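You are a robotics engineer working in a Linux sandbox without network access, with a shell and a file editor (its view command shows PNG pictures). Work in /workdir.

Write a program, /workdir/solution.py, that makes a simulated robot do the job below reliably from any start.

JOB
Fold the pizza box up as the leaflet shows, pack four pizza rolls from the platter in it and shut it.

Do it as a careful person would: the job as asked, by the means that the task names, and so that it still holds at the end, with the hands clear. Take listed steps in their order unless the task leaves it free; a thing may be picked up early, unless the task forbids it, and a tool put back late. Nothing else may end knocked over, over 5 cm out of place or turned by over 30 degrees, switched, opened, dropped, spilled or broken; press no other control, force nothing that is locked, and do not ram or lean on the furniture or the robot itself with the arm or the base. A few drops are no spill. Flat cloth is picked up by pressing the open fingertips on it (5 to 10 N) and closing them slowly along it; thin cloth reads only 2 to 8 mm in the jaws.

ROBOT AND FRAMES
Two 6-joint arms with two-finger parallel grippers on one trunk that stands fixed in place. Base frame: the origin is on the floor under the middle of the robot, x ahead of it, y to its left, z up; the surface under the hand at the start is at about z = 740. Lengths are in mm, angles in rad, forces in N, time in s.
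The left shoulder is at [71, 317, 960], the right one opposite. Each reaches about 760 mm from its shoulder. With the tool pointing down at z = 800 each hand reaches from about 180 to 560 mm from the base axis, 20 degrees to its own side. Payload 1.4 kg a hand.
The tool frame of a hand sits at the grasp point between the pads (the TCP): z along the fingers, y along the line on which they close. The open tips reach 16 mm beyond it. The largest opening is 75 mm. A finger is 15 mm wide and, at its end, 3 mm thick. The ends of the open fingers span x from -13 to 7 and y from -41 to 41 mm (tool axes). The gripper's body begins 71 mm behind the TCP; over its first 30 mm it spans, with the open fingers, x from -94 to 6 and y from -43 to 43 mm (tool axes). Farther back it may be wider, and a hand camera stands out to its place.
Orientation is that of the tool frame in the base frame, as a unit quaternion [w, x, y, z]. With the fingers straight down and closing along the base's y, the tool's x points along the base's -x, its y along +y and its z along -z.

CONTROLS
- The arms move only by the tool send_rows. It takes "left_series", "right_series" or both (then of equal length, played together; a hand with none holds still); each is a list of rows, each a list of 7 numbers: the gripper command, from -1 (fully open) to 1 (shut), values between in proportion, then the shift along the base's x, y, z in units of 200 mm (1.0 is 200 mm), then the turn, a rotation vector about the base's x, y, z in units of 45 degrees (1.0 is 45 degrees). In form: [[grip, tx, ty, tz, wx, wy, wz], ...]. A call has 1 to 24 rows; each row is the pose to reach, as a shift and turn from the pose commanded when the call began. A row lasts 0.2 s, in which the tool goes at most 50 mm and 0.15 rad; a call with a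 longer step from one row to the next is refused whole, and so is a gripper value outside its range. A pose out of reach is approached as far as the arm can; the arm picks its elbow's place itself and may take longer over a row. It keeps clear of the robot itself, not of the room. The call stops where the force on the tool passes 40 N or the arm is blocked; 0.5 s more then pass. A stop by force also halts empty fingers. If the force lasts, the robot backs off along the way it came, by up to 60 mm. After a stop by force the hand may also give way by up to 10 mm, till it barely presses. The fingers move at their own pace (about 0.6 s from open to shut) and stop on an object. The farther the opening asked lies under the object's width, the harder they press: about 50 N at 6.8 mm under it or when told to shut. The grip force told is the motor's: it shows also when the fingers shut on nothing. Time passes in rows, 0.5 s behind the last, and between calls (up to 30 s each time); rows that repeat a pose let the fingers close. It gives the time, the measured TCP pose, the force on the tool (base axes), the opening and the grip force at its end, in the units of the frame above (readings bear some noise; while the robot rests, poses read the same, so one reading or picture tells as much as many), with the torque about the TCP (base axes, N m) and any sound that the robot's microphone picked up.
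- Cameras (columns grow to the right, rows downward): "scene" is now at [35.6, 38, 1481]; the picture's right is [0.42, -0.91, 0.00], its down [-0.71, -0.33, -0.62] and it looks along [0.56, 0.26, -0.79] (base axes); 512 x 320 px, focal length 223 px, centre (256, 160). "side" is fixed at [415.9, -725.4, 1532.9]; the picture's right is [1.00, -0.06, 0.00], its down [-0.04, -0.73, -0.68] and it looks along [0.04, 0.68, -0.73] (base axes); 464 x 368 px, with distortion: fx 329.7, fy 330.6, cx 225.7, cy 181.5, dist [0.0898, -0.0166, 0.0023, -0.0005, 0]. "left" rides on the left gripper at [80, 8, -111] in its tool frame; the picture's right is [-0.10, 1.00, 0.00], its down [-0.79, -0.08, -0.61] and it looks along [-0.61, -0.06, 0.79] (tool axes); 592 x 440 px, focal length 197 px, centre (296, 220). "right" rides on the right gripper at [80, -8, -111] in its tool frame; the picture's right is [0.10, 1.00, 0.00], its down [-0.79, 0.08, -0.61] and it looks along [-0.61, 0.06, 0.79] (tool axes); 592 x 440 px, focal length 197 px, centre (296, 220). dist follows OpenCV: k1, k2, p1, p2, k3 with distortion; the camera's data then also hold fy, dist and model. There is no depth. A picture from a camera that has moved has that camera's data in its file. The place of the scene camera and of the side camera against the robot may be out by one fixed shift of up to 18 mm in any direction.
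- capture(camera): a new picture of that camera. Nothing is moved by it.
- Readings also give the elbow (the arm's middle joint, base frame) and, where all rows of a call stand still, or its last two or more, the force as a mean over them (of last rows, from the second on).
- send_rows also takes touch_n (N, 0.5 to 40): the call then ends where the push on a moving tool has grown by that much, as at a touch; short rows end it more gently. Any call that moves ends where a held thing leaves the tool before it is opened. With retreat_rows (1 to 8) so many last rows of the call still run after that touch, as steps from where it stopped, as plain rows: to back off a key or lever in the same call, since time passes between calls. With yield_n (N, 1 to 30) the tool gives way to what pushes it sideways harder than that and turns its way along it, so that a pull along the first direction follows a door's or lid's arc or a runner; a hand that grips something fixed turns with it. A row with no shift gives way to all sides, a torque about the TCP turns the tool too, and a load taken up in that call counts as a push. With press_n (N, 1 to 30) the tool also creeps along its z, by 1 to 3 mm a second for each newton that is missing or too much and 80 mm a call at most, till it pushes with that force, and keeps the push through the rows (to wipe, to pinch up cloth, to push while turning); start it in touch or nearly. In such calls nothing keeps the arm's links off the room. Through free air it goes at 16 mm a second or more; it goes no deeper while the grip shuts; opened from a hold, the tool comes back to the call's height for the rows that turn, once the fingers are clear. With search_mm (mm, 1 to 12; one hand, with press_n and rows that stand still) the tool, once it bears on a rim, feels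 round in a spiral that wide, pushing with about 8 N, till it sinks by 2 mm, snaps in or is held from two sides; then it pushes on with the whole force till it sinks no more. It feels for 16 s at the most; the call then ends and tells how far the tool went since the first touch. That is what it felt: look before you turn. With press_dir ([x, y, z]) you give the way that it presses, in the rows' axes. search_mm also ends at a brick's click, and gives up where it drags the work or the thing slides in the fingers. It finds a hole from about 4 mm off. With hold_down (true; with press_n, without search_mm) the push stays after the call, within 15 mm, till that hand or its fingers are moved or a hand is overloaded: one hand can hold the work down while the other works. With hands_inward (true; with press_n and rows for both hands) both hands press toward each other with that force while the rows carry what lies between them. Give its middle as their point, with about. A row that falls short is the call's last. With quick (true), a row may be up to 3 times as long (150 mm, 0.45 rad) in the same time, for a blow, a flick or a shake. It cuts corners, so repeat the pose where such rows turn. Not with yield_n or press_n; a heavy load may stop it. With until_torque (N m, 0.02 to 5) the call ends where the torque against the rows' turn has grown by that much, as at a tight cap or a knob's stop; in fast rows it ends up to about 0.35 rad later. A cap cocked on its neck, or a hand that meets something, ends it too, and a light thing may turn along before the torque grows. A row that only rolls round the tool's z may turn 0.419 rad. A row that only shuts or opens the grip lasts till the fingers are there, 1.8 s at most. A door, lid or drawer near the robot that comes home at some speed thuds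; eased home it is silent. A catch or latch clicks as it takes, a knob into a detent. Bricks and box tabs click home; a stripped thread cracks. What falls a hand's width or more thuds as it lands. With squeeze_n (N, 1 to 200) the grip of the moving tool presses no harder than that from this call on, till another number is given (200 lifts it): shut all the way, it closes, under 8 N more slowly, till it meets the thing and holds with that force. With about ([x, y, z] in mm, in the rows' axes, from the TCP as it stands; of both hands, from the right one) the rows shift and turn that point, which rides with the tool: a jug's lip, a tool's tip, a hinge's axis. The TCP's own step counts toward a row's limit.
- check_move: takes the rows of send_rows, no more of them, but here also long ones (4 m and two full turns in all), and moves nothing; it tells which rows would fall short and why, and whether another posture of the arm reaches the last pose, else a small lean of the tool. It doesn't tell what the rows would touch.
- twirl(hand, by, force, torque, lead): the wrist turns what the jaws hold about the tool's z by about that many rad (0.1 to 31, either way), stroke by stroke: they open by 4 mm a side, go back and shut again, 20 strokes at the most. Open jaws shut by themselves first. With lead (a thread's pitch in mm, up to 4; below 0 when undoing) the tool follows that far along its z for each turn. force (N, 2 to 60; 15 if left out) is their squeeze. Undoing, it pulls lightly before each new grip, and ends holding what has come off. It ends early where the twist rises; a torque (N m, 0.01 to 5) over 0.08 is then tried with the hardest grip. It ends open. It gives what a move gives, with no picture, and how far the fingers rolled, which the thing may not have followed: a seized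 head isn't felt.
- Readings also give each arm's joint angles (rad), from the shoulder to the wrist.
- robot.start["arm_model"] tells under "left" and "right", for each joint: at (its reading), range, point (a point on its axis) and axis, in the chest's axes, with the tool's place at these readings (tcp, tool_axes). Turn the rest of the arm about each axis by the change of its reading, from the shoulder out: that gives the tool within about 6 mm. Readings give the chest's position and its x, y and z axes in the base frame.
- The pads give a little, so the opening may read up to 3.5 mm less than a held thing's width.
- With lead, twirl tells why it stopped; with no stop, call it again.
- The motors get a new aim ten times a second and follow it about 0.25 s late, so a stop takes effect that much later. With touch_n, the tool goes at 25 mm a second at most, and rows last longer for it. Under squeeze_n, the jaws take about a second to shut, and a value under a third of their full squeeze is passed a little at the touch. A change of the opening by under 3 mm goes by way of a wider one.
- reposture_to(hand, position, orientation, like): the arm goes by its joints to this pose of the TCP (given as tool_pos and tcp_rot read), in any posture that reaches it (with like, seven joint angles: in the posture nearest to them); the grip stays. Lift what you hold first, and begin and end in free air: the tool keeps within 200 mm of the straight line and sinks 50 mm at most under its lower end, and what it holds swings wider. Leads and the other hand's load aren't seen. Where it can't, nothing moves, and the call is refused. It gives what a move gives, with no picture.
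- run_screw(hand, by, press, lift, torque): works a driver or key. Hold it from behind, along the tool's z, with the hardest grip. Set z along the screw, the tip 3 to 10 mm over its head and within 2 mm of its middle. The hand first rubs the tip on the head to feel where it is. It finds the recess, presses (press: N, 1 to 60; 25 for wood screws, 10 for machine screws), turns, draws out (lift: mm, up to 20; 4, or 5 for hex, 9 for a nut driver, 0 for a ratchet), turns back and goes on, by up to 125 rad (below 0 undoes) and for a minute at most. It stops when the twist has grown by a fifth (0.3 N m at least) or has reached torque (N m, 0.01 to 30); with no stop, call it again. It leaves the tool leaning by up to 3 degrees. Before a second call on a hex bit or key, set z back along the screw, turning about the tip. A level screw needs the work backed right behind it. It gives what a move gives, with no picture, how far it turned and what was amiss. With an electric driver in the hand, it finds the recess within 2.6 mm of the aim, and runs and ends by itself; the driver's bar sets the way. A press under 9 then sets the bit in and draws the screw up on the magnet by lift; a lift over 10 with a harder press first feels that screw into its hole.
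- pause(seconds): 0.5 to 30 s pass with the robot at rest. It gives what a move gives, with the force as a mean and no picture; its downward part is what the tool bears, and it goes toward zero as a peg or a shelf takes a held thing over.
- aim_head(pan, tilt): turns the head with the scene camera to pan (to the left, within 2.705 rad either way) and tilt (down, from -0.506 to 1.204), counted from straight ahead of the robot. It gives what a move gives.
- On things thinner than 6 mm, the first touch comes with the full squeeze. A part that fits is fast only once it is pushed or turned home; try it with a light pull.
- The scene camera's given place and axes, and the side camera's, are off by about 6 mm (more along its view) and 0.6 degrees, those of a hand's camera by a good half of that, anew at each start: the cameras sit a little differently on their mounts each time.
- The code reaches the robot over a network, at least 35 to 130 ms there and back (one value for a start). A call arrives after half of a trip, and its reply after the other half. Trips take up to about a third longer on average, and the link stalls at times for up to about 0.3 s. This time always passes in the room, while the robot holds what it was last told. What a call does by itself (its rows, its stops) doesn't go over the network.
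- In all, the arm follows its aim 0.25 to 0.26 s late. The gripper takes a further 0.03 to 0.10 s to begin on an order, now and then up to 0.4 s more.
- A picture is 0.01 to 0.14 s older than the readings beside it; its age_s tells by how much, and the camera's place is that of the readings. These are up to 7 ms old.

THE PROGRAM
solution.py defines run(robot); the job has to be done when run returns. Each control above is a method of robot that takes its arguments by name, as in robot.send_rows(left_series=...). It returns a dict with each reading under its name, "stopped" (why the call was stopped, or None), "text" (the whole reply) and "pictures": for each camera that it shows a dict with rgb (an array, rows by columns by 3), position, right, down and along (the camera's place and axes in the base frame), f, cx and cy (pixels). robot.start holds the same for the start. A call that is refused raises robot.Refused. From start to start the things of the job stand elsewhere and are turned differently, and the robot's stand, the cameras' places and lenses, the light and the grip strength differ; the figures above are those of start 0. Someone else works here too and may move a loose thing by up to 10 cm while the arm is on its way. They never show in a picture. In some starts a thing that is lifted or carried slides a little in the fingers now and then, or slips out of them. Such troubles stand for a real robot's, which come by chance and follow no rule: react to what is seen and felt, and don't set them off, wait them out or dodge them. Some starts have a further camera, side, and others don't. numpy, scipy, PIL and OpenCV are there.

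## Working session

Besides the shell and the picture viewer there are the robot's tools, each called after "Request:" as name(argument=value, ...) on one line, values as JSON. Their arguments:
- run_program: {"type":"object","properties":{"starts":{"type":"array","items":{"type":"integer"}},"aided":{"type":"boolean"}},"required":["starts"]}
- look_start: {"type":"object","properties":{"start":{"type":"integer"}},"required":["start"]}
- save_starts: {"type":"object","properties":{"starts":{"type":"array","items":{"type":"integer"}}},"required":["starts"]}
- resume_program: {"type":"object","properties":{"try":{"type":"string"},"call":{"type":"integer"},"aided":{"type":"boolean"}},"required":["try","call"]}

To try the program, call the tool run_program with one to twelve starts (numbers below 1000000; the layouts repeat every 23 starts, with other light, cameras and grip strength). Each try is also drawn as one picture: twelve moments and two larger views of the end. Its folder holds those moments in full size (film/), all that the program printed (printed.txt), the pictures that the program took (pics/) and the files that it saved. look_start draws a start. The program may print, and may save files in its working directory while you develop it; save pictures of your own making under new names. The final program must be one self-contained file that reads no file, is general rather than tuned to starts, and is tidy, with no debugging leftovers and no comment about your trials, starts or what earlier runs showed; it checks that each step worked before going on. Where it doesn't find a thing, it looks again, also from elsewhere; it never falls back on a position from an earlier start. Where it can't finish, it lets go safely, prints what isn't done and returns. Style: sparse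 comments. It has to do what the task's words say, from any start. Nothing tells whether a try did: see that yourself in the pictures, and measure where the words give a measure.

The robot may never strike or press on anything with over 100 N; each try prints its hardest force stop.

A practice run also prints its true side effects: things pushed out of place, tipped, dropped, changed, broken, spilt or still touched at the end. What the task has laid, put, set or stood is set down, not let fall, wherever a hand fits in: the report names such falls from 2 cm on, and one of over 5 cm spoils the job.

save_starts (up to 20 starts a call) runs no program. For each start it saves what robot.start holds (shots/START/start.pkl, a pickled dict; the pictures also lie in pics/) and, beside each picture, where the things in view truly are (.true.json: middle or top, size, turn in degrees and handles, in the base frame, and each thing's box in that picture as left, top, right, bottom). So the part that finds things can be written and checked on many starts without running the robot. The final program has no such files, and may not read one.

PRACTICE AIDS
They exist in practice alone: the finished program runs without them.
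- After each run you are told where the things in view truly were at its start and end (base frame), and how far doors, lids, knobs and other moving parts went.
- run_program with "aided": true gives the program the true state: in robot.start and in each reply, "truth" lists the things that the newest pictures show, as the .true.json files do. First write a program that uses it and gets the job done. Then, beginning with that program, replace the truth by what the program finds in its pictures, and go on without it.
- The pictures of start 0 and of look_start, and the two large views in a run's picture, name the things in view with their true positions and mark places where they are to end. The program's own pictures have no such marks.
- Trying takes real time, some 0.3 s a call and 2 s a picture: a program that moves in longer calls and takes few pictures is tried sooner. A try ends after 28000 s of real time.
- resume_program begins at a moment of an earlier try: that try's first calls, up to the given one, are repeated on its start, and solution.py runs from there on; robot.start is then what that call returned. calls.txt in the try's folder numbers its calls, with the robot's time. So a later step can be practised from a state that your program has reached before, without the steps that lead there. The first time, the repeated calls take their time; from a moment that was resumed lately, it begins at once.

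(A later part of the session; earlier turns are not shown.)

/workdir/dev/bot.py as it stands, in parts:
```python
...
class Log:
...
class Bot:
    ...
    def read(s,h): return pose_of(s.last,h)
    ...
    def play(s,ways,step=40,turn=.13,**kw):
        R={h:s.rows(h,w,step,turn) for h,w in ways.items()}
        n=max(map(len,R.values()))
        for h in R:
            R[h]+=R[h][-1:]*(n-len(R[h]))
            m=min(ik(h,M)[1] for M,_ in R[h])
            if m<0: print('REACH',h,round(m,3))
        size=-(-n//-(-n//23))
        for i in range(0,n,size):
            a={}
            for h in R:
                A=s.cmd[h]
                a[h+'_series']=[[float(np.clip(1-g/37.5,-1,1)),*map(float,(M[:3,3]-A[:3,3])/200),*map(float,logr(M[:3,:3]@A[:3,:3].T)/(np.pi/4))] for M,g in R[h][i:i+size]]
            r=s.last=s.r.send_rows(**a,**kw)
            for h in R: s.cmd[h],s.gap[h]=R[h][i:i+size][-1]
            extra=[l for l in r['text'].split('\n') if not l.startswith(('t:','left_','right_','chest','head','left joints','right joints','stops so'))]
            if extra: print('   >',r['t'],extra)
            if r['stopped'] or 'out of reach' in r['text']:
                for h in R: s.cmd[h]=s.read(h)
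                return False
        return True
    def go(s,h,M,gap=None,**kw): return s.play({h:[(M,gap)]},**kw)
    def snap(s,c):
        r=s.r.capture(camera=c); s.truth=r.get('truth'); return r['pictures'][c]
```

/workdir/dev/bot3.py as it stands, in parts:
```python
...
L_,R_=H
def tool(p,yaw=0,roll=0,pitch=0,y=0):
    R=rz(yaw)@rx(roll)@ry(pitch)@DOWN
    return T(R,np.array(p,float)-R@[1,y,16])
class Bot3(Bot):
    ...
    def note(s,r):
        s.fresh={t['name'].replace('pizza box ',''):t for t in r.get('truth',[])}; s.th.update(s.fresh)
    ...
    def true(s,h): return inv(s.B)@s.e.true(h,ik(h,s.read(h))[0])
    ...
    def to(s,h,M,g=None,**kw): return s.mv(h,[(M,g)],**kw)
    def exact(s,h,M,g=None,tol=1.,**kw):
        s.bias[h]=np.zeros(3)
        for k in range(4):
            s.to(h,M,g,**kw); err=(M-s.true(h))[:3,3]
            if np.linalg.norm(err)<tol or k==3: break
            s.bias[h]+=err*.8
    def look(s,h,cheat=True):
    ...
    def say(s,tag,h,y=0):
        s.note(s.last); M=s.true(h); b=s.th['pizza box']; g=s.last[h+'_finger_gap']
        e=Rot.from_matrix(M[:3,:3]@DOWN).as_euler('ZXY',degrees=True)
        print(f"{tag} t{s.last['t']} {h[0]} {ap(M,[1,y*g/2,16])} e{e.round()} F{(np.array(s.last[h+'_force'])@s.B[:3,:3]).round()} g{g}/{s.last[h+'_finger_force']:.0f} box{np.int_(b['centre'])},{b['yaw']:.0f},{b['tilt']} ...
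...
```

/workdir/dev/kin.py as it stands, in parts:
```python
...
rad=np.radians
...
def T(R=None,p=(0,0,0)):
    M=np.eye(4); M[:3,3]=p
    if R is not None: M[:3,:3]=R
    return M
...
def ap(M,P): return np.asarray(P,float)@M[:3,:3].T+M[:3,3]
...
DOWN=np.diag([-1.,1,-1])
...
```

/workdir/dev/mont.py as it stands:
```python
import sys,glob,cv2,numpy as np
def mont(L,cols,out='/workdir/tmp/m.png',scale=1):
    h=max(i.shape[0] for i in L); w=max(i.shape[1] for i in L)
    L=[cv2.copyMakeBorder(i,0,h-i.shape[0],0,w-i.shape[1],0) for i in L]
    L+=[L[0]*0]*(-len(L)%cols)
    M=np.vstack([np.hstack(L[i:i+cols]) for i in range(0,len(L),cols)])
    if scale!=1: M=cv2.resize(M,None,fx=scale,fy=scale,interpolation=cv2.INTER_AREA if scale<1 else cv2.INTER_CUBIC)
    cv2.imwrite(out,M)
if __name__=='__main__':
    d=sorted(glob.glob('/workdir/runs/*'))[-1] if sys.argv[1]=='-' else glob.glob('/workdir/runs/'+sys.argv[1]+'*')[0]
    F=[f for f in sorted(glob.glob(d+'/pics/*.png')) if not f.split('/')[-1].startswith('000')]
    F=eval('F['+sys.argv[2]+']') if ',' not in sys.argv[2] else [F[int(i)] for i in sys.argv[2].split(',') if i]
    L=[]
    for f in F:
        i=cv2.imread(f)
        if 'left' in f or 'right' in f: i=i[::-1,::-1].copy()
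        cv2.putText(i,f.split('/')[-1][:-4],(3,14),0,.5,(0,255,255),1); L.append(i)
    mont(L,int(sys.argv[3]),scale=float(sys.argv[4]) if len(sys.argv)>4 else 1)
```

View /workdir/tmp/m.png

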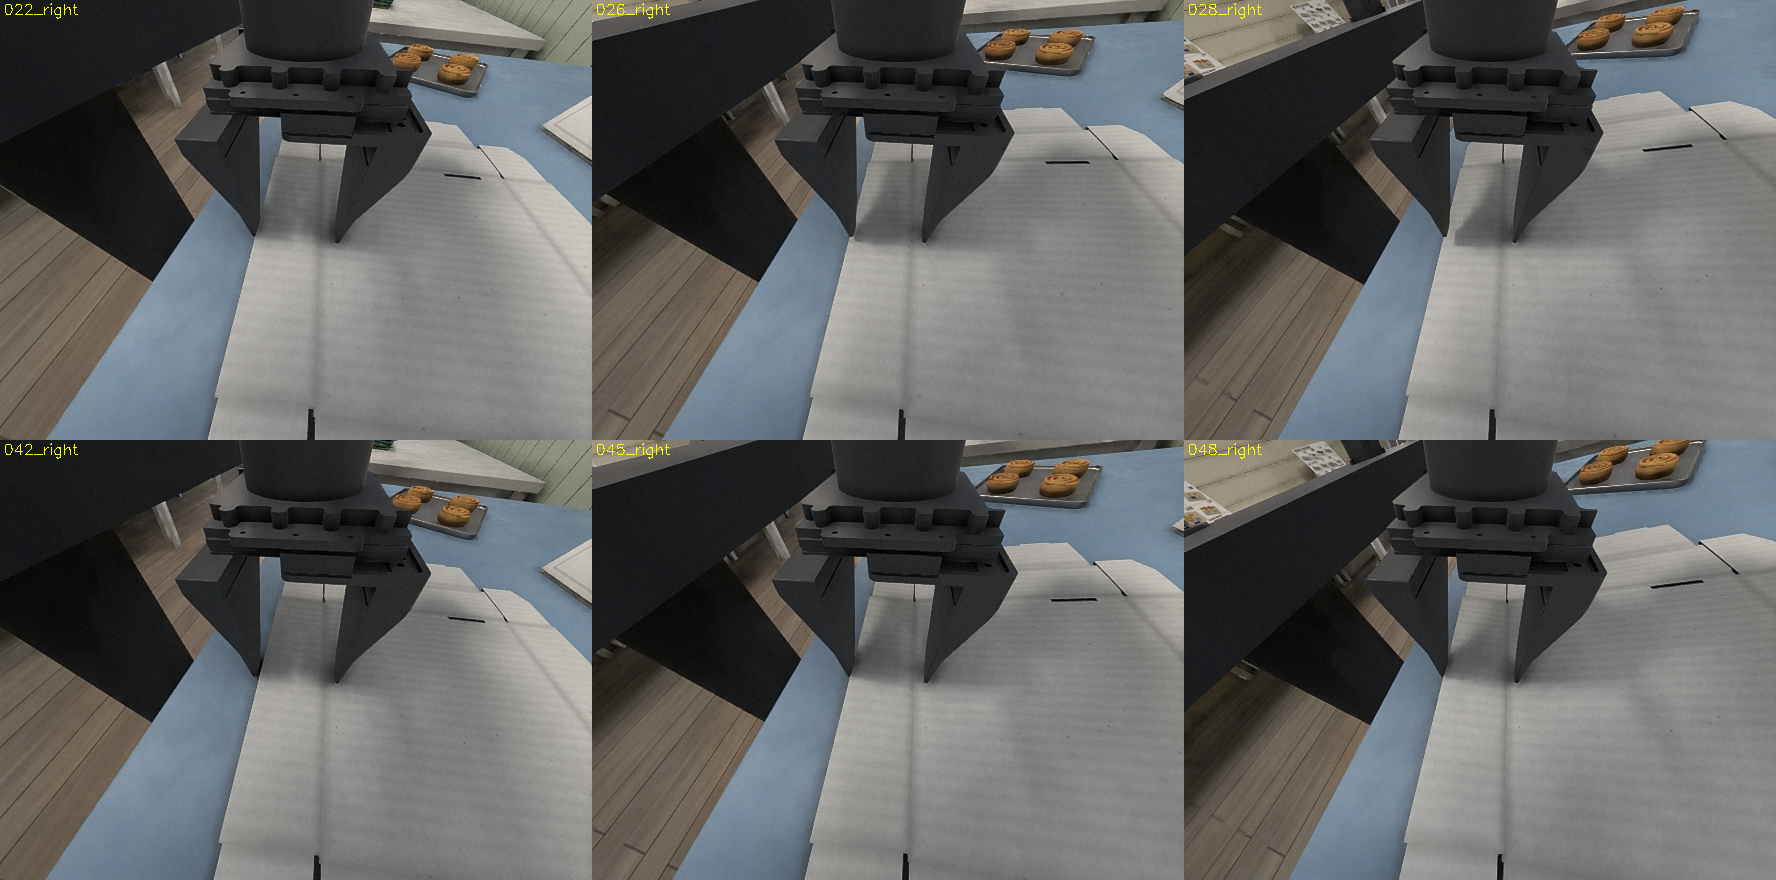

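```bash
cd /workdir; cat > dev/exp.py <<'E'
from bot3 import *
def run(robot):
    robot=Log(robot); b=Bot3(robot)
    b.go('right',T(DOWN,[350,-350,950])); robot.aim_head(pan=-0.1,tilt=1.05); b.snap('scene')
    b.to(R_,tool([-60,0,110],-30),75); b.look(R_)
    b.to(R_,tool([-120,60,70],-10,-25),75); b.look(R_)
    R=R_; X=0
    f=lambda y,z,roll,g,gc=None:(tool([X,y,z],0,roll,0,-g/2),g if gc is None else gc)
    def st(tag):
        b.say(tag,R,-1); print('       outer',ap(b.true(R),[1,b.last['right_finger_gap']/2,16]),b.last['right_finger_force'])
    zz=-22; r0=-2.5
    b.to(R,*f(71,50,-2.5,75)); b.look(R)
    b.exact(R,*f(78,10,r0,68)); b.look(R); b.exact(R,*f(78,9,r0,68))
    st('hover')
    for z in (2,zz):
        b.to(R,*f(78,z,r0,68),step=10); st(f'z{z}')
    b.to(R,*f(80,zz,-1,59,55),step=10,squeeze_n=12); st(f'g')
    for ro in (5,15,30,45):
        g=b.last['right_finger_gap']
        b.to(R,*f(82,zz,ro,g-1,40),step=10,turn=.06); st(f'ro{ro}')
    b.snap(R)
    b.to(R,*f(82,zz,ro,g,75),step=10,squeeze_n=200); st('open')
    b.to(R,*f(80,15,-3,75),step=10); st('open'); b.look(R)
    b.exact(R,*f(85,9,-5,60)); b.to(R,*f(85,-10,-3,60)); st('down')
    for g in (50,40,30,20,10,0):
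        b.to(R,*f(86,-10,-3,g),squeeze_n=15); st(f'g{g}')
    b.snap(R)
    for ro in (10,20,30,40):
        g=b.last['right_finger_gap']
        b.to(R,*f(86,-8,ro,g,0)); st(f'ro{ro}')
        b.to(R,*f(86,-8,ro,45)); st(f'open')
        b.to(R,*f(86,-8,ro,g,0)); st(f'shut')
    b.snap(R)
    b.to(R,*f(86,-8,0,40)); st(f'open')
    b.to(R,*f(70,70,0,60)); st(f'up'); b.look(R)
    for k in range(2):
        b.last=robot.pause(seconds=10); st('wait')
E
```

```text
(no output)
```

Request:
run_program(starts=[0], aided=true)

```text
start 0: the program ran to its end; ended at 79 s after 56 calls; force stops 2, the hardest at 40 N; side effects: none; picture: runs/011_start0/film.png
truly, at the start (base frame, mm): pizza box middle [451.0, -81.0, 741.0], turned -172.0 degrees; pizza roll middle [540.0, 298.0, 754.0], turned 57.0 degrees; pizza box inside top [451.0, -82.0, 743.0], turned -172.0 degrees; pizza roll middle [577.0, 384.0, 754.0], turned -143.0 degrees; pizza roll middle [461.0, 332.0, 754.0], turned -23.0 degrees; pizza roll middle [498.0, 418.0, 754.0], turned 137.0 degrees; pizza box right front ear middle [320.0, 26.0, 741.0], turned to -0.0 degrees (shut 90.0, open 0.0); pizza box right side middle [336.0, -96.0, 741.0], turned to 0.0 degrees (shut 90.0, open 0.0); pizza box front wall middle [435.0, 39.0, 741.0], turned to -0.0 degrees (shut 90.0, open 0.0); pizza box wall top middle [432.0, 66.0, 741.0], turned to -0.0 degrees (shut 90.0, open 0.0); pizza box inner wall middle [428.0, 93.0, 741.0], turned to 0.0 degrees (shut 90.0, open 0.0); pizza box right back ear middle [352.0, -215.0, 741.0], turned to 0.0 degrees (shut 90.0, open 0.0); pizza box back wall middle [467.0, -200.0, 741.0], turned to -0.0 degrees (shut 90.0, open 0.0); pizza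 box left front ear middle [550.0, 56.0, 741.0], turned to -0.0 degrees (shut 90.0, open 0.0); pizza box left side middle [566.0, -65.0, 741.0], turned to 0.0 degrees (shut 90.0, open 0.0); pizza box right lid wing middle [377.0, -332.0, 741.0], turned to 0.0 degrees (shut 90.0, open 0.0)
truly, at the end (base frame, mm): pizza box middle [474.0, -81.0, 741.0], turned -174.0 degrees; pizza roll middle [540.0, 298.0, 754.0], turned 57.0 degrees; pizza box inside top [474.0, -83.0, 743.0], turned -174.0 degrees; pizza roll middle [577.0, 384.0, 754.0], turned -143.0 degrees; pizza roll middle [461.0, 332.0, 754.0], turned -23.0 degrees; pizza roll middle [498.0, 418.0, 754.0], turned 137.0 degrees; pizza box right side middle [359.0, -93.0, 742.0], turned to 0.0 degrees (shut 90.0, open 0.0); pizza box right back ear middle [372.0, -213.0, 742.0], turned to 0.8 degrees (shut 90.0, open 0.0); pizza box right front ear middle [346.0, 28.0, 742.0], turned to 0.5 degrees (shut 90.0, open 0.0); pizza box back wall middle [487.0, -201.0, 741.0], turned to 0.0 degrees (shut 90.0, open 0.0); pizza box front wall middle [461.0, 39.0, 742.0], turned to 0.0 degrees (shut 90.0, open 0.0); pizza box wall top middle [458.0, 66.0, 742.0], turned to 0.0 degrees (shut 90.0, open 0.0); pizza box right lid wing middle [395.0, -330.0, 742.0], turned to 0.2 degrees (shut 90.0, open 0.0); pizza box inner wall middle [455.0, 93.0, 742.0], turned to 0.0 degrees (shut 90.0, open 0.0); pizza box left side middle [589.0, -68.0, 742.0], turned to 0.1 degrees (shut 90.0, open 0.0); pizza box lid middle [500.0, -316.0, 741.0], turned to -0.0 degrees (shut 90.0, open 0.0)
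truly, parts that move: pizza box right front ear turns from 90 (shut) to 0 (open) degrees: -0 at the start, -0 to 0.6 on the way, 0.5 at the end; pizza box right side turns from 90 (shut) to 0 (open) degrees: 0 at the start, 0 to 7.1 on the way, 0 at the end; pizza box front wall turns from 90 (shut) to 0 (open) degrees: -0 at the start, -0 to 0.3 on the way, 0 at the end; pizza box wall top turns from 90 (shut) to 0 (open) degrees: -0 at the start, -0 to -0 on the way, 0 at the end; pizza box inner wall turns from 90 (shut) to 0 (open) degrees: 0 at the start, 0 to 0 on the way, 0 at the end; pizza box right back ear turns from 90 (shut) to 0 (open) degrees: 0 at the start, 0 to 0.9 on the way, 0.8 at the end; pizza box back wall turns from 90 (shut) to 0 (open) degrees: -0 at the start, -0 to 0.2 on the way, 0 at the end; pizza box left front ear turns from 90 (shut) to 0 (open) degrees: -0 at the start, -0 to 0.4 on the way, 0.2 at the end
```

```bash
cd /workdir; cat $(ls -d runs/* | tail -1)/out.txt; python3 dev/mont.py - 5: 3 1
```

```text
look 1 right (346, 0.98, 3.5) [-11.9  -0.7   1.8]
look 2 right (232, 0.89, 1.7) [-2.3  0.3 -2.3]
look 3 right (240, 0.96, 2.9) [-2.1 -0.6  0.6]
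look 4 right (170, 0.97, 0.5) [-0.1  0.4 -0.2]
hover t15.5 r [-0.  77.3  9.4] e[-0. -3.  0.] F[-1.  1.  1.] g68.2/0 box[451 -81 741],-172,0 
       outer [ -0.  145.4   6.3] 0.1
z2 t16.3 r [ 1.4 78.2  5. ] e[ 0. -2.  0.] F[ 1. -1.  6.] g68.0/0 box[451 -81 741],-172,0 
       outer [  1.1 146.2   2. ] 0.0
z-22 t17.6 r [ 0.2 77.4  2.9] e[ 0. -2.  1.] F[-2.  5. 20.] g68.2/0 box[451 -81 741],-172,0 
       outer [  0.2 145.6   0.2] 0.0
g t18.9 r [ 0.4 78.6  2.7] e[ 0. -2.  1.] F[ 0.  6. 16.] g61.1/13 box[450 -81 741],-172,0 
       outer [  0.3 139.7   1.1] 12.9
ro5 t19.9 r [ 0.6 78.7  2.5] e[0. 4. 2.] F[-3.  8. 14.] g61.0/12 box[450 -81 741],-172,0 nS=7
       outer [  0.5 139.6   6.4] 12.4
ro15 t21.8 r [ 1.9 81.7  3.3] e[-0. 13.  0.] F[ 3. -4. 10.] g41.8/0 box[448 -80 741],-172,0 
       outer [  2.1 122.4  12.8] 0.0
ro30 t24.0 r [ 1.5 82.4  4. ] e[-1. 30.  1.] F[ 1. -2.  8.] g39.8/0 box[447 -80 741],-172,0 
       outer [  1.8 116.8  24. ] 0.1
REACH right -0.265
   > 25.2 ['stopped in row 4 (right hand): the force on the tool passed its limit at 40 N (the readings are from after the stop); the commanded pose is now the measured one']
ro45 t25.2 r [ 4.5 76.8  6.4] e[-2. 34.  1.] F[ 2. -3.  0.] g40.2/0 box[452 -78 741],-173,0 nS=1
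       outer [  5.8 110.2  28.8] 0.1
REACH right -0.259
   > 26.6 ['right hand out of reach, approached as far as the arm can: row 3 (row 3: joint 4 at its end (1 is at the shoulder); short by 9.0 mm and 0.07 rad)']
open t26.6 r [21.3 35.6  2.3] e[-1. 29. -4.] F[-7. 20. 13.] g64.6/0 box[489 -63 741],-177,0 nS=1 nBE=1
       outer [22.7 91.9 33.8] 0.2
open t28.6 r [-2.4 84.8  4.4] e[1. 1. 2.] F[ 3. -5.  4.] g74.9/1 box[455 -84 741],-172,0 nS=1 nBE=1
       outer [ -3.9 159.7   5.2] 1.2
look 5 right (162, 0.98, 7.4) [ 0.3 -3.7  0.3]
down t33.0 r [-2.  90.2  2.7] e[1. 2. 3.] F[-1.  5. 17.] g59.5/0 box[451 -85 741],-172,0 nS=1 nBE=1
       outer [ -3.2 149.6   5. ] 0.0
g50 t34.4 r [-2.1 90.7  3. ] e[1. 3. 3.] F[ 2.  4. 16.] g49.8/0 box[450 -85 741],-172,0 nS=1 nBE=1
       outer [ -3.1 140.4   5.1] 0.0
g40 t35.2 r [-2.3 91.6  3.2] e[1. 3. 4.] F[ 4. -0. 15.] g40.0/0 box[449 -85 741],-172,0 nS=1 nBE=1
       outer [ -3.  131.6   5.1] 0.1
g30 t36.0 r [-2.4 92.5  2.9] e[1. 3. 4.] F[-1.  4. 14.] g30.4/0 box[448 -85 741],-172,0 nS=1 nBE=1
       outer [ -3.  122.9   4.5] 0.1
g20 t36.9 r [-2.7 93.3  2.9] e[1. 4. 3.] F[ 1.  4. 14.] g20.8/0 box[448 -85 741],-171,0 nS=1 nBE=1
       outer [ -3.1 114.    4.1] 0.2
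g10 t37.7 r [-3.1 94.1  3.1] e[1. 4. 3.] F[-1.  5. 14.] g11.2/0 box[447 -85 741],-171,0 nS=1 nBE=1
       outer [ -3.3 105.3   3.9] 0.0
g0 t38.6 r [-3.1 95.1  2.9] e[1. 4. 3.] F[ 1.  1. 13.] g0.0/7 box[445 -85 741],-171,0 nS=1 nBE=1
       outer [-3.1 95.1  2.9] 7.2
ro10 t39.8 r [-4.  95.7  3.2] e[ 1. 17.  2.] F[ 1.  2. 10.] g0.0/7 box[445 -85 741],-171,0 nS=1
       outer [-4.  95.7  3.2] 7.4
open t40.8 r [-3.3 95.8  3.3] e[ 1. 18.  2.] F[ 3. -4. 13.] g44.2/0 box[446 -86 741],-171,0 nS=1
       outer [ -3.8 137.9  16.7] 0.0
shut t42.2 r [-4.6 97.6  3.3] e[ 0. 20.  3.] F[ 0.  4. 12.] g23.8/0 box[443 -86 741],-171,0 nS=1
       outer [ -4.8 119.9  11.5] 0.1
ro20 t43.2 r [ -4.8 104.3   4.3] e[ 1. 28.  3.] F[ 4. -6.  7.] g5.4/0 box[439 -86 741],-170,0 nS=1 nBE=1
       outer [ -4.8 109.1   6.8] 0.1
open t44.4 r [ -9.8 110.1   3.5] e[-0. 31.  4.] F[ 5. -6.  8.] g44.5/0 box[435 -89 741],-170,0 nBE=1
       outer [ -9.6 148.3  26.3] 0.0
shut t46.3 r [-10.5 116.2   4.8] e[-0. 31.  4.] F[ 3. -6.  6.] g13.9/0 box[430 -89 741],-169,0 nBE=1
       outer [-10.5 128.2  11.9] 0.1
   > 47.6 ['stopped in row 2 (right hand): the force on the tool passed its limit at 40 N (the readings are from after the stop); the commanded pose is now the measured one']
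ro30 t47.6 r [ -5.2 108.    6.2] e[-2. 36.  3.] F[ 1. -1.  1.] g0.0/0 box[439 -85 741],-170,0 nBE=1
       outer [ -5.2 108.    6.2] 0.0
open t48.6 r [-3.  92.7  5.4] e[-2. 35.  3.] F[ 1. -3.  1.] g44.8/0 box[451 -84 741],-172,0 nBE=1
       outer [ -1.9 129.6  30.9] 0.0
shut t51.5 r [ 4.8 84.3  5.3] e[ 1. 31.  1.] F[-2.  3.  2.] g0.0/39 box[463 -81 741],-173,0 nBE=1
       outer [ 4.8 84.3  5.3] 38.6
REACH right -0.323
   > 52.6 ['right hand out of reach, approached as far as the arm can: row 2 (row 2: joint 4 at its end (1 is at the shoulder); short by 4.0 mm and 0.087 rad)']
ro40 t52.6 r [20.5 48.   2.9] e[ 1. 27. -4.] F[-10.  25.   9.] g0.0/39 box[497 -64 741],-175,0 nBE=1
       outer [20.5 48.   2.9] 38.7
REACH right -0.131
   > 53.9 ['right hand out of reach, approached as far as the arm can: row 1 (row 1: joint 4 at its end (1 is at the shoulder); short by 17.0 mm and 0.105 rad)']
open t53.9 r [22.7 39.3  2.9] e[ 1. 27. -4.] F[-0.  6. 10.] g21.3/0 box[504 -63 741],-177,0 nBE=1
       outer [22.4 58.3 12.4] 0.1
REACH right -0.323
   > 54.7 ['right hand out of reach, approached as far as the arm can: row 1 (row 1: joint 4 at its end (1 is at the shoulder); short by 15.0 mm and 0.105 rad)']
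shut t54.7 r [23.1 39.6  2.9] e[ 2. 27. -5.] F[ 0.  3. 10.] g21.4/0 box[504 -63 741],-177,0 nBE=1
       outer [22.5 58.7 12.6] 0.0
open t56.4 r [ 6.  75.6  2.5] e[-1.  3.  1.] F[ 3. -3. 11.] g40.0/1 box[476 -78 741],-174,0 nBE=1
       outer [  6.4 115.6   4.7] 0.8
up t57.4 r [-20.1  99.3  55.4] e[-2. 11.  5.] F[ 0.  1. -2.] g60.5/0 box[474 -81 741],-174,0 nBE=1
       outer [-18.4 158.7  67. ] 0.0
look 6 right (185, 0.98, 2.5) [ 2.4  3.4 -0.2]
wait t68.3 r [-21.8 121.1  55. ] e[ 0. 11.  5.] F[-0.  0. -1.] g60.5/0 box[474 -81 741],-174,0 nBE=1
       outer [-21.9 180.4  66.9] 0.1
wait t78.9 r [-21.7 120.8  55.2] e[ 0. 11.  5.] F[ 0.  1. -0.] g60.5/0 box[474 -81 741],-174,0 nBE=1
       outer [-21.8 180.1  67.1] 0.0
```

View /workdir/tmp/m.png

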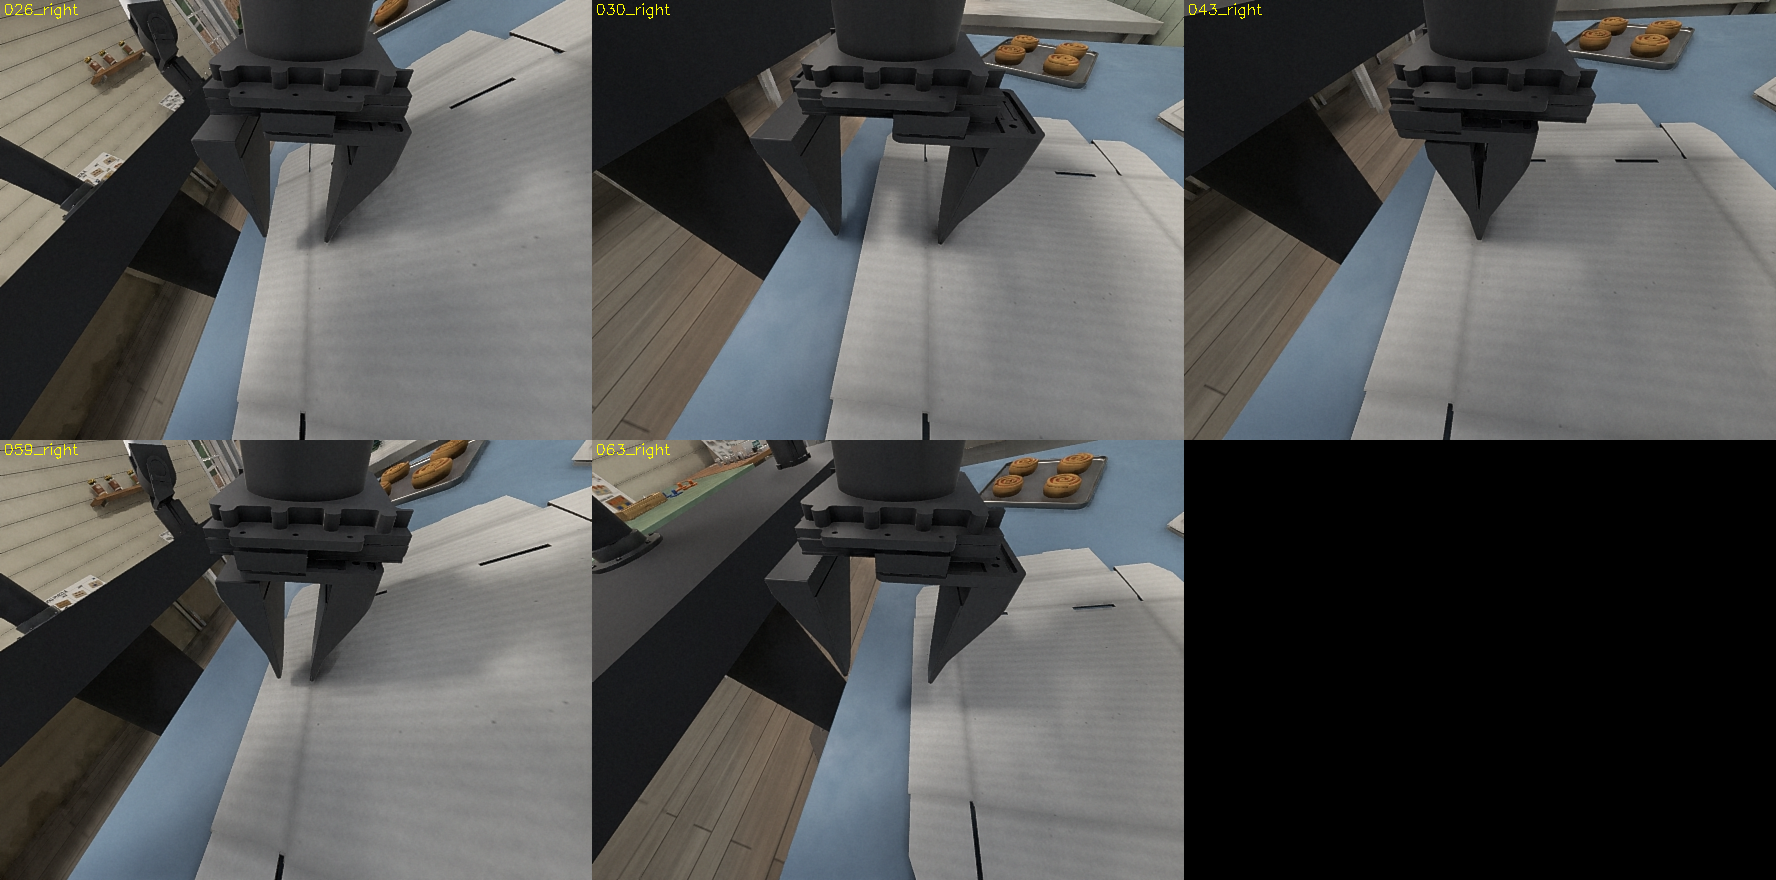

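```bash
cd /workdir; python3 - <<'E'
s=open('dev/bot.py').read()
s=s.replace("if m<0: print('REACH',h,round(m,3))","if m<0: raise RuntimeError(f'REACH {h} {m:.3f}')")
open('dev/bot.py','w').write(s)
E
cat > dev/exp.py <<'E'
from bot3 import *
def run(robot):
    robot=Log(robot); b=Bot3(robot)
    b.go('right',T(DOWN,[350,-350,950])); robot.aim_head(pan=-0.1,tilt=1.05); b.snap('scene')
    b.to(R_,tool([-60,0,110],-30),75); b.look(R_)
    b.to(R_,tool([-120,60,70],-10,-25),75); b.look(R_)
    R=R_; X=-20
    f=lambda y,z,roll,g,gc=None:(tool([X,y,z],0,roll,0,-g/2),g if gc is None else gc)
    def st(tag):
        b.note(b.last); M=b.true(R); g=b.last['right_finger_gap']; i,o=ap(M,[[1,-g/2,16],[1,g/2,16]]); a=b.th['right side']['now']
        print(f"{tag} t{b.last['t']} in{i[1:]} out{o[1:]} g{g}/{b.last['right_finger_force']} Fz{b.last['right_force'][2]} a{a} overlap {48.4*np.sin(rad(a))-(o[2]-i[2]):.1f}",b.th['pizza box']['centre'])
    for zz,r0,sq,steps in ((-22,-2.5,9,(0,2,4,6,8,10,13,16,20)),(-22,-5,9,(-2,0,2,4,6,8,10,13,16,20)),(-22,-5,9,(-2,20))):
        b.to(R,*f(71,50,-2.5,75),squeeze_n=200); b.look(R)
        b.exact(R,*f(73,10,r0,70)); b.look(R); b.exact(R,*f(73,9,r0,70))
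        st('hover')
        b.to(R,*f(73,2,r0,70),step=10);b.to(R,*f(73,zz,r0,70),step=10); st(f'z')
        b.to(R,*f(78,zz,r0,62,60),step=10,squeeze_n=sq); st(f'g')
        for ro in steps:
            g=b.last['right_finger_gap']
            b.to(R,*f(79,zz,ro,60,50),step=10,turn=.13); st(f'ro{ro}')
            if b.last['right_finger_force']<2 and ro>3: break
        b.to(R,*f(79,zz,ro,60,70),squeeze_n=200); st('open')
        b.to(R,*f(79,15,ro,60,75)); st('open')
        if b.th['right side']['now']>1.5:
            b.to(R,tool([X,125,40]),0); b.to(R,tool([X,125,-6]),0); st('flat'); b.to(R,tool([X,125,40]),0); st('flat')
E
```

```text
(no output)
```

Request:
run_program(starts=[0], aided=true)

```text
start 0: the program ran to its end; ended at 74 s after 74 calls; force stops 0; side effects: none; picture: runs/012_start0/film.png
truly, at the start (base frame, mm): pizza box middle [451.0, -81.0, 741.0], turned -172.0 degrees; pizza roll middle [540.0, 298.0, 754.0], turned 57.0 degrees; pizza box inside top [451.0, -82.0, 743.0], turned -172.0 degrees; pizza roll middle [577.0, 384.0, 754.0], turned -143.0 degrees; pizza roll middle [461.0, 332.0, 754.0], turned -23.0 degrees; pizza roll middle [498.0, 418.0, 754.0], turned 137.0 degrees; pizza box right front ear middle [320.0, 26.0, 741.0], turned to -0.0 degrees (shut 90.0, open 0.0); pizza box right side middle [336.0, -96.0, 741.0], turned to 0.0 degrees (shut 90.0, open 0.0); pizza box front wall middle [435.0, 39.0, 741.0], turned to -0.0 degrees (shut 90.0, open 0.0); pizza box wall top middle [432.0, 66.0, 741.0], turned to -0.0 degrees (shut 90.0, open 0.0); pizza box inner wall middle [428.0, 93.0, 741.0], turned to 0.0 degrees (shut 90.0, open 0.0); pizza box right back ear middle [352.0, -215.0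, 741.0], turned to 0.0 degrees (shut 90.0, open 0.0); pizza box back wall middle [467.0, -200.0, 741.0], turned to -0.0 degrees (shut 90.0, open 0.0); pizza box left front ear middle [550.0, 56.0, 741.0], turned to -0.0 degrees (shut 90.0, open 0.0); pizza box left side middle [566.0, -65.0, 741.0], turned to 0.0 degrees (shut 90.0, open 0.0); pizza box right lid wing middle [377.0, -332.0, 741.0], turned to 0.0 degrees (shut 90.0, open 0.0)
truly, at the end (base frame, mm): pizza box middle [447.0, -81.0, 742.0], turned -172.0 degrees; pizza roll middle [540.0, 298.0, 754.0], turned 57.0 degrees; pizza box inside top [447.0, -82.0, 743.0], turned -172.0 degrees; pizza roll middle [577.0, 384.0, 754.0], turned -143.0 degrees; pizza roll middle [461.0, 332.0, 754.0], turned -23.0 degrees; pizza roll middle [498.0, 418.0, 754.0], turned 137.0 degrees; pizza box right side middle [332.0, -97.0, 745.0], turned to 7.4 degrees (shut 90.0, open 0.0); pizza box right back ear middle [349.0, -216.0, 745.0], turned to 1.3 degrees (shut 90.0, open 0.0); pizza box right front ear middle [315.0, 24.0, 745.0], turned to 1.3 degrees (shut 90.0, open 0.0); pizza box back wall middle [464.0, -200.0, 742.0], turned to -0.0 degrees (shut 90.0, open 0.0); pizza box front wall middle [430.0, 39.0, 742.0], turned to 0.2 degrees (shut 90.0, open 0.0); pizza box wall top middle [426.0, 66.0, 742.0], turned to -0.0 degrees (shut 90.0, open 0.0); pizza box right lid wing middle [375.0, -333.0, 742.0], turned to 0.4 degrees (shut 90.0, open 0.0); pizza box inner wall middle [422.0, 93.0, 742.0], turned to -0.0 degrees (shut 90.0, open 0.0); pizza box left side middle [561.0, -65.0, 742.0], turned to 0.0 degrees (shut 90.0, open 0.0); pizza box lid middle [480.0, -315.0, 741.0], turned to 0.0 degrees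 (shut 90.0, open 0.0)
truly, parts that move: pizza box right front ear turns from 90 (shut) to 0 (open) degrees: -0 at the start, -0 to 1.4 on the way, 1.3 at the end; pizza box right side turns from 90 (shut) to 0 (open) degrees: 0 at the start, 0 to 29.6 on the way, 7.4 at the end; pizza box front wall turns from 90 (shut) to 0 (open) degrees: -0 at the start, -0 to 0.2 on the way, 0.2 at the end; pizza box wall top turns from 90 (shut) to 0 (open) degrees: -0 at the start, -0 to -0 on the way, -0 at the end; pizza box inner wall turns from 90 (shut) to 0 (open) degrees: 0 at the start, 0 to 0 on the way, -0 at the end; pizza box right back ear turns from 90 (shut) to 0 (open) degrees: 0 at the start, 0 to 1.4 on the way, 1.3 at the end; pizza box back wall turns from 90 (shut) to 0 (open) degrees: -0 at the start, -0 to 0.7 on the way, -0 at the end; pizza box left front ear turns from 90 (shut) to 0 (open) degrees: -0 at the start, -0 to -0 on the way, -0 at the end
```

```bash
cd /workdir; cat $(ls -d runs/* | tail -1)/out.txt
```

```text
look 1 right (347, 0.99, 3.4) [-12.    0.1   1.4]
look 2 right (233, 0.91, 1.8) [-3.1 -0.5 -2.4]
look 3 right (254, 0.97, 1.6) [-0.9 -1.3  0.5]
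look 4 right (174, 0.97, 0.3) [-0.4  0.1 -0.1]
hover t15.5 in[73.1  9.2] out[143.1   6. ] g70.1/0.1 Fz1.0 a0.0 overlap 3.2 [451.0, -81.0, 741.0]
z t17.6 in[73.5  2.7] out[143.5  -0.2] g70.1/0.1 Fz18.9 a0.0 overlap 2.9 [451.0, -81.0, 741.0]
g t18.9 in[77.3  2.6] out[142.   -0.1] g64.8/7.6 Fz17.3 a0.1 overlap 2.8 [448.0, -81.0, 741.0]
ro0 t19.7 in[77.2  2.4] out[141.8   1.5] g64.6/7.4 Fz16.5 a2.1 overlap 2.6 [448.0, -81.0, 741.0]
ro2 t20.5 in[77.   2.5] out[141.5   4.1] g64.5/6.6 Fz14.7 a5.1 overlap 2.7 [448.0, -81.0, 741.0]
ro4 t21.4 in[77.3  2.5] out[141.5   6.2] g64.3/6.3 Fz14.3 a7.6 overlap 2.7 [448.0, -81.0, 741.0]
ro6 t22.2 in[77.1  2.5] out[141.2   8.1] g64.3/4.8 Fz13.2 a10.2 overlap 2.9 [448.0, -81.0, 741.0]
ro8 t23.5 in[77.3  2.6] out[140.8  10.7] g64.0/9.4 Fz13.7 a13.1 overlap 2.9 [448.0, -81.0, 741.0]
ro10 t24.4 in[77.1  2.6] out[140.1  13. ] g63.8/8.1 Fz12.9 a16.1 overlap 3.1 [448.0, -81.0, 741.0]
ro13 t25.2 in[76.8  2.6] out[138.6  16.4] g63.4/6.1 Fz12.6 a20.3 overlap 3.0 [448.0, -81.0, 741.0]
ro16 t26.6 in[78.8  2.7] out[127.8  15.9] g50.7/0.0 Fz11.4 a3.7 overlap -10.1 [446.0, -81.0, 741.0]
open t27.6 in[78.2  2.6] out[144.4  22.5] g69.1/0.0 Fz12.6 a3.7 overlap -16.7 [447.0, -81.0, 741.0]
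open t29.0 in[75.9  9.8] out[147.6  31.5] g75.0/0.1 Fz-2.1 a3.7 overlap -18.7 [447.0, -81.0, 741.0]
flat t31.2 in[124.5   3.9] out[124.5   3.9] g0.0/34.0 Fz10.9 a0.6 overlap 0.5 [447.0, -81.0, 742.0]
flat t32.2 in[125.6  36.8] out[125.6  36.8] g0.0/33.9 Fz-2.9 a3.5 overlap 3.0 [447.0, -81.0, 741.0]
look 5 right (240, 0.99, 3.6) [ 3.1 -0.7  0.7]
look 6 right (175, 0.99, 1.8) [-1.9  1.1 -0.7]
hover t39.2 in[73.2  9.6] out[143.1   3.6] g70.1/0.0 Fz-0.2 a3.5 overlap 8.9 [447.0, -81.0, 741.0]
z t41.2 in[72.2  5.9] out[142.   -0.3] g70.1/0.5 Fz20.9 a3.5 overlap 9.1 [447.0, -81.0, 741.0]
g t42.6 in[78.6  4.5] out[141.9  -0.2] g63.4/2.7 Fz17.3 a3.5 overlap 7.6 [447.0, -81.0, 741.0]
ro-2 t43.5 in[82.8  2.6] out[138.5   0.5] g55.8/14.1 Fz17.1 a3.7 overlap 5.3 [447.0, -81.0, 741.0]
ro0 t45.0 in[83.7  2.6] out[138.4   2.3] g54.7/9.9 Fz17.3 a6.1 overlap 5.5 [447.0, -81.0, 741.0]
ro2 t45.8 in[83.6  2.5] out[138.3   4.2] g54.7/9.2 Fz14.4 a8.4 overlap 5.4 [447.0, -81.0, 741.0]
ro4 t46.6 in[83.6  2.6] out[138.1   6.2] g54.6/9.6 Fz13.4 a10.9 overlap 5.6 [447.0, -81.0, 741.0]
ro6 t47.5 in[83.7  2.6] out[138.    8.2] g54.6/8.4 Fz14.2 a13.4 overlap 5.7 [447.0, -81.0, 741.0]
ro8 t48.3 in[83.7  2.7] out[137.6  10.3] g54.4/8.0 Fz13.9 a15.9 overlap 5.7 [447.0, -81.0, 741.0]
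ro10 t49.1 in[83.5  2.7] out[136.9  12. ] g54.2/7.3 Fz12.3 a18.2 overlap 5.8 [447.0, -81.0, 741.0]
ro13 t49.9 in[83.5  2.7] out[136.3  14.8] g54.1/5.9 Fz11.8 a21.8 overlap 5.8 [447.0, -81.0, 741.0]
ro16 t50.8 in[83.4  2.6] out[135.1  17.4] g53.8/5.2 Fz11.6 a25.1 overlap 5.7 [447.0, -81.0, 741.0]
ro20 t51.7 in[83.9  2.9] out[133.7  21. ] g53.0/5.6 Fz11.0 a29.6 overlap 5.8 [447.0, -81.0, 741.0]
open t52.7 in[83.4  3.1] out[147.9  28.4] g69.3/0.0 Fz11.7 a8.6 overlap -18.0 [447.0, -81.0, 741.0]
open t54.0 in[77.1  9. ] out[146.9  36.5] g75.0/0.1 Fz-1.0 a8.6 overlap -20.3 [447.0, -81.0, 741.0]
flat t56.3 in[123.4   4.2] out[123.4   4.2] g0.0/37.7 Fz6.9 a2.3 overlap 1.9 [447.0, -81.0, 745.0]
flat t57.3 in[125.4  38. ] out[125.4  38. ] g0.0/37.3 Fz-1.7 a7.5 overlap 6.3 [447.0, -81.0, 741.0]
look 7 right (238, 0.98, 0.8) [0.8 0.3 0.1]
look 8 right (174, 0.96, 0.7) [-0.7 -0.1 -0. ]
hover t62.9 in[72.8  9.7] out[142.6   3.7] g70.1/0.0 Fz-1.5 a7.5 overlap 12.3 [447.0, -81.0, 741.0]
z t65.2 in[72.9  5.5] out[142.7  -0.5] g70.1/0.5 Fz22.6 a7.5 overlap 12.2 [447.0, -81.0, 741.0]
g t66.0 in[80.6  4.4] out[141.7  -0.1] g61.3/1.1 Fz20.6 a7.5 overlap 10.7 [447.0, -81.0, 741.0]
ro-2 t66.8 in[84.4  2.5] out[138.4   0.6] g54.1/14.3 Fz17.1 a7.7 overlap 8.3 [447.0, -81.0, 741.0]
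ro20 t68.8 in[85.7  3.4] out[135.8  22.4] g53.6/0.1 Fz10.2 a10.5 overlap -10.2 [447.0, -81.0, 741.0]
open t70.0 in[86.   3.1] out[149.7  29.5] g69.0/0.0 Fz12.0 a10.5 overlap -17.6 [447.0, -81.0, 741.0]
open t70.8 in[82.5  9.4] out[152.   37.8] g75.0/0.0 Fz-3.8 a10.5 overlap -19.5 [447.0, -81.0, 741.0]
flat t73.1 in[125.4   4.1] out[125.4   4.1] g0.0/34.6 Fz7.5 a2.2 overlap 1.9 [447.0, -81.0, 745.0]
flat t74.1 in[127.8  38.8] out[127.8  38.8] g0.0/34.4 Fz-1.8 a7.4 overlap 6.2 [447.0, -81.0, 742.0]
```

```bash
cd /workdir; python3 - <<'E'
import cv2,numpy as np
a=cv2.resize(cv2.imread('shots/0/pics/000_side.png'),None,fx=2,fy=2,interpolation=cv2.INTER_CUBIC)
b=cv2.resize(cv2.imread('runs/012_start0/pics/003_scene.png'),None,fx=2,fy=2,interpolation=cv2.INTER_CUBIC)
g=lambda i:(255*(i/255)**.7).astype(np.uint8)
b=cv2.copyMakeBorder(b,0,a.shape[0]-b.shape[0],0,0,0)
cv2.imwrite('tmp/m.png',g(np.hstack([a,b])))
E
```

```text
(no output)
```

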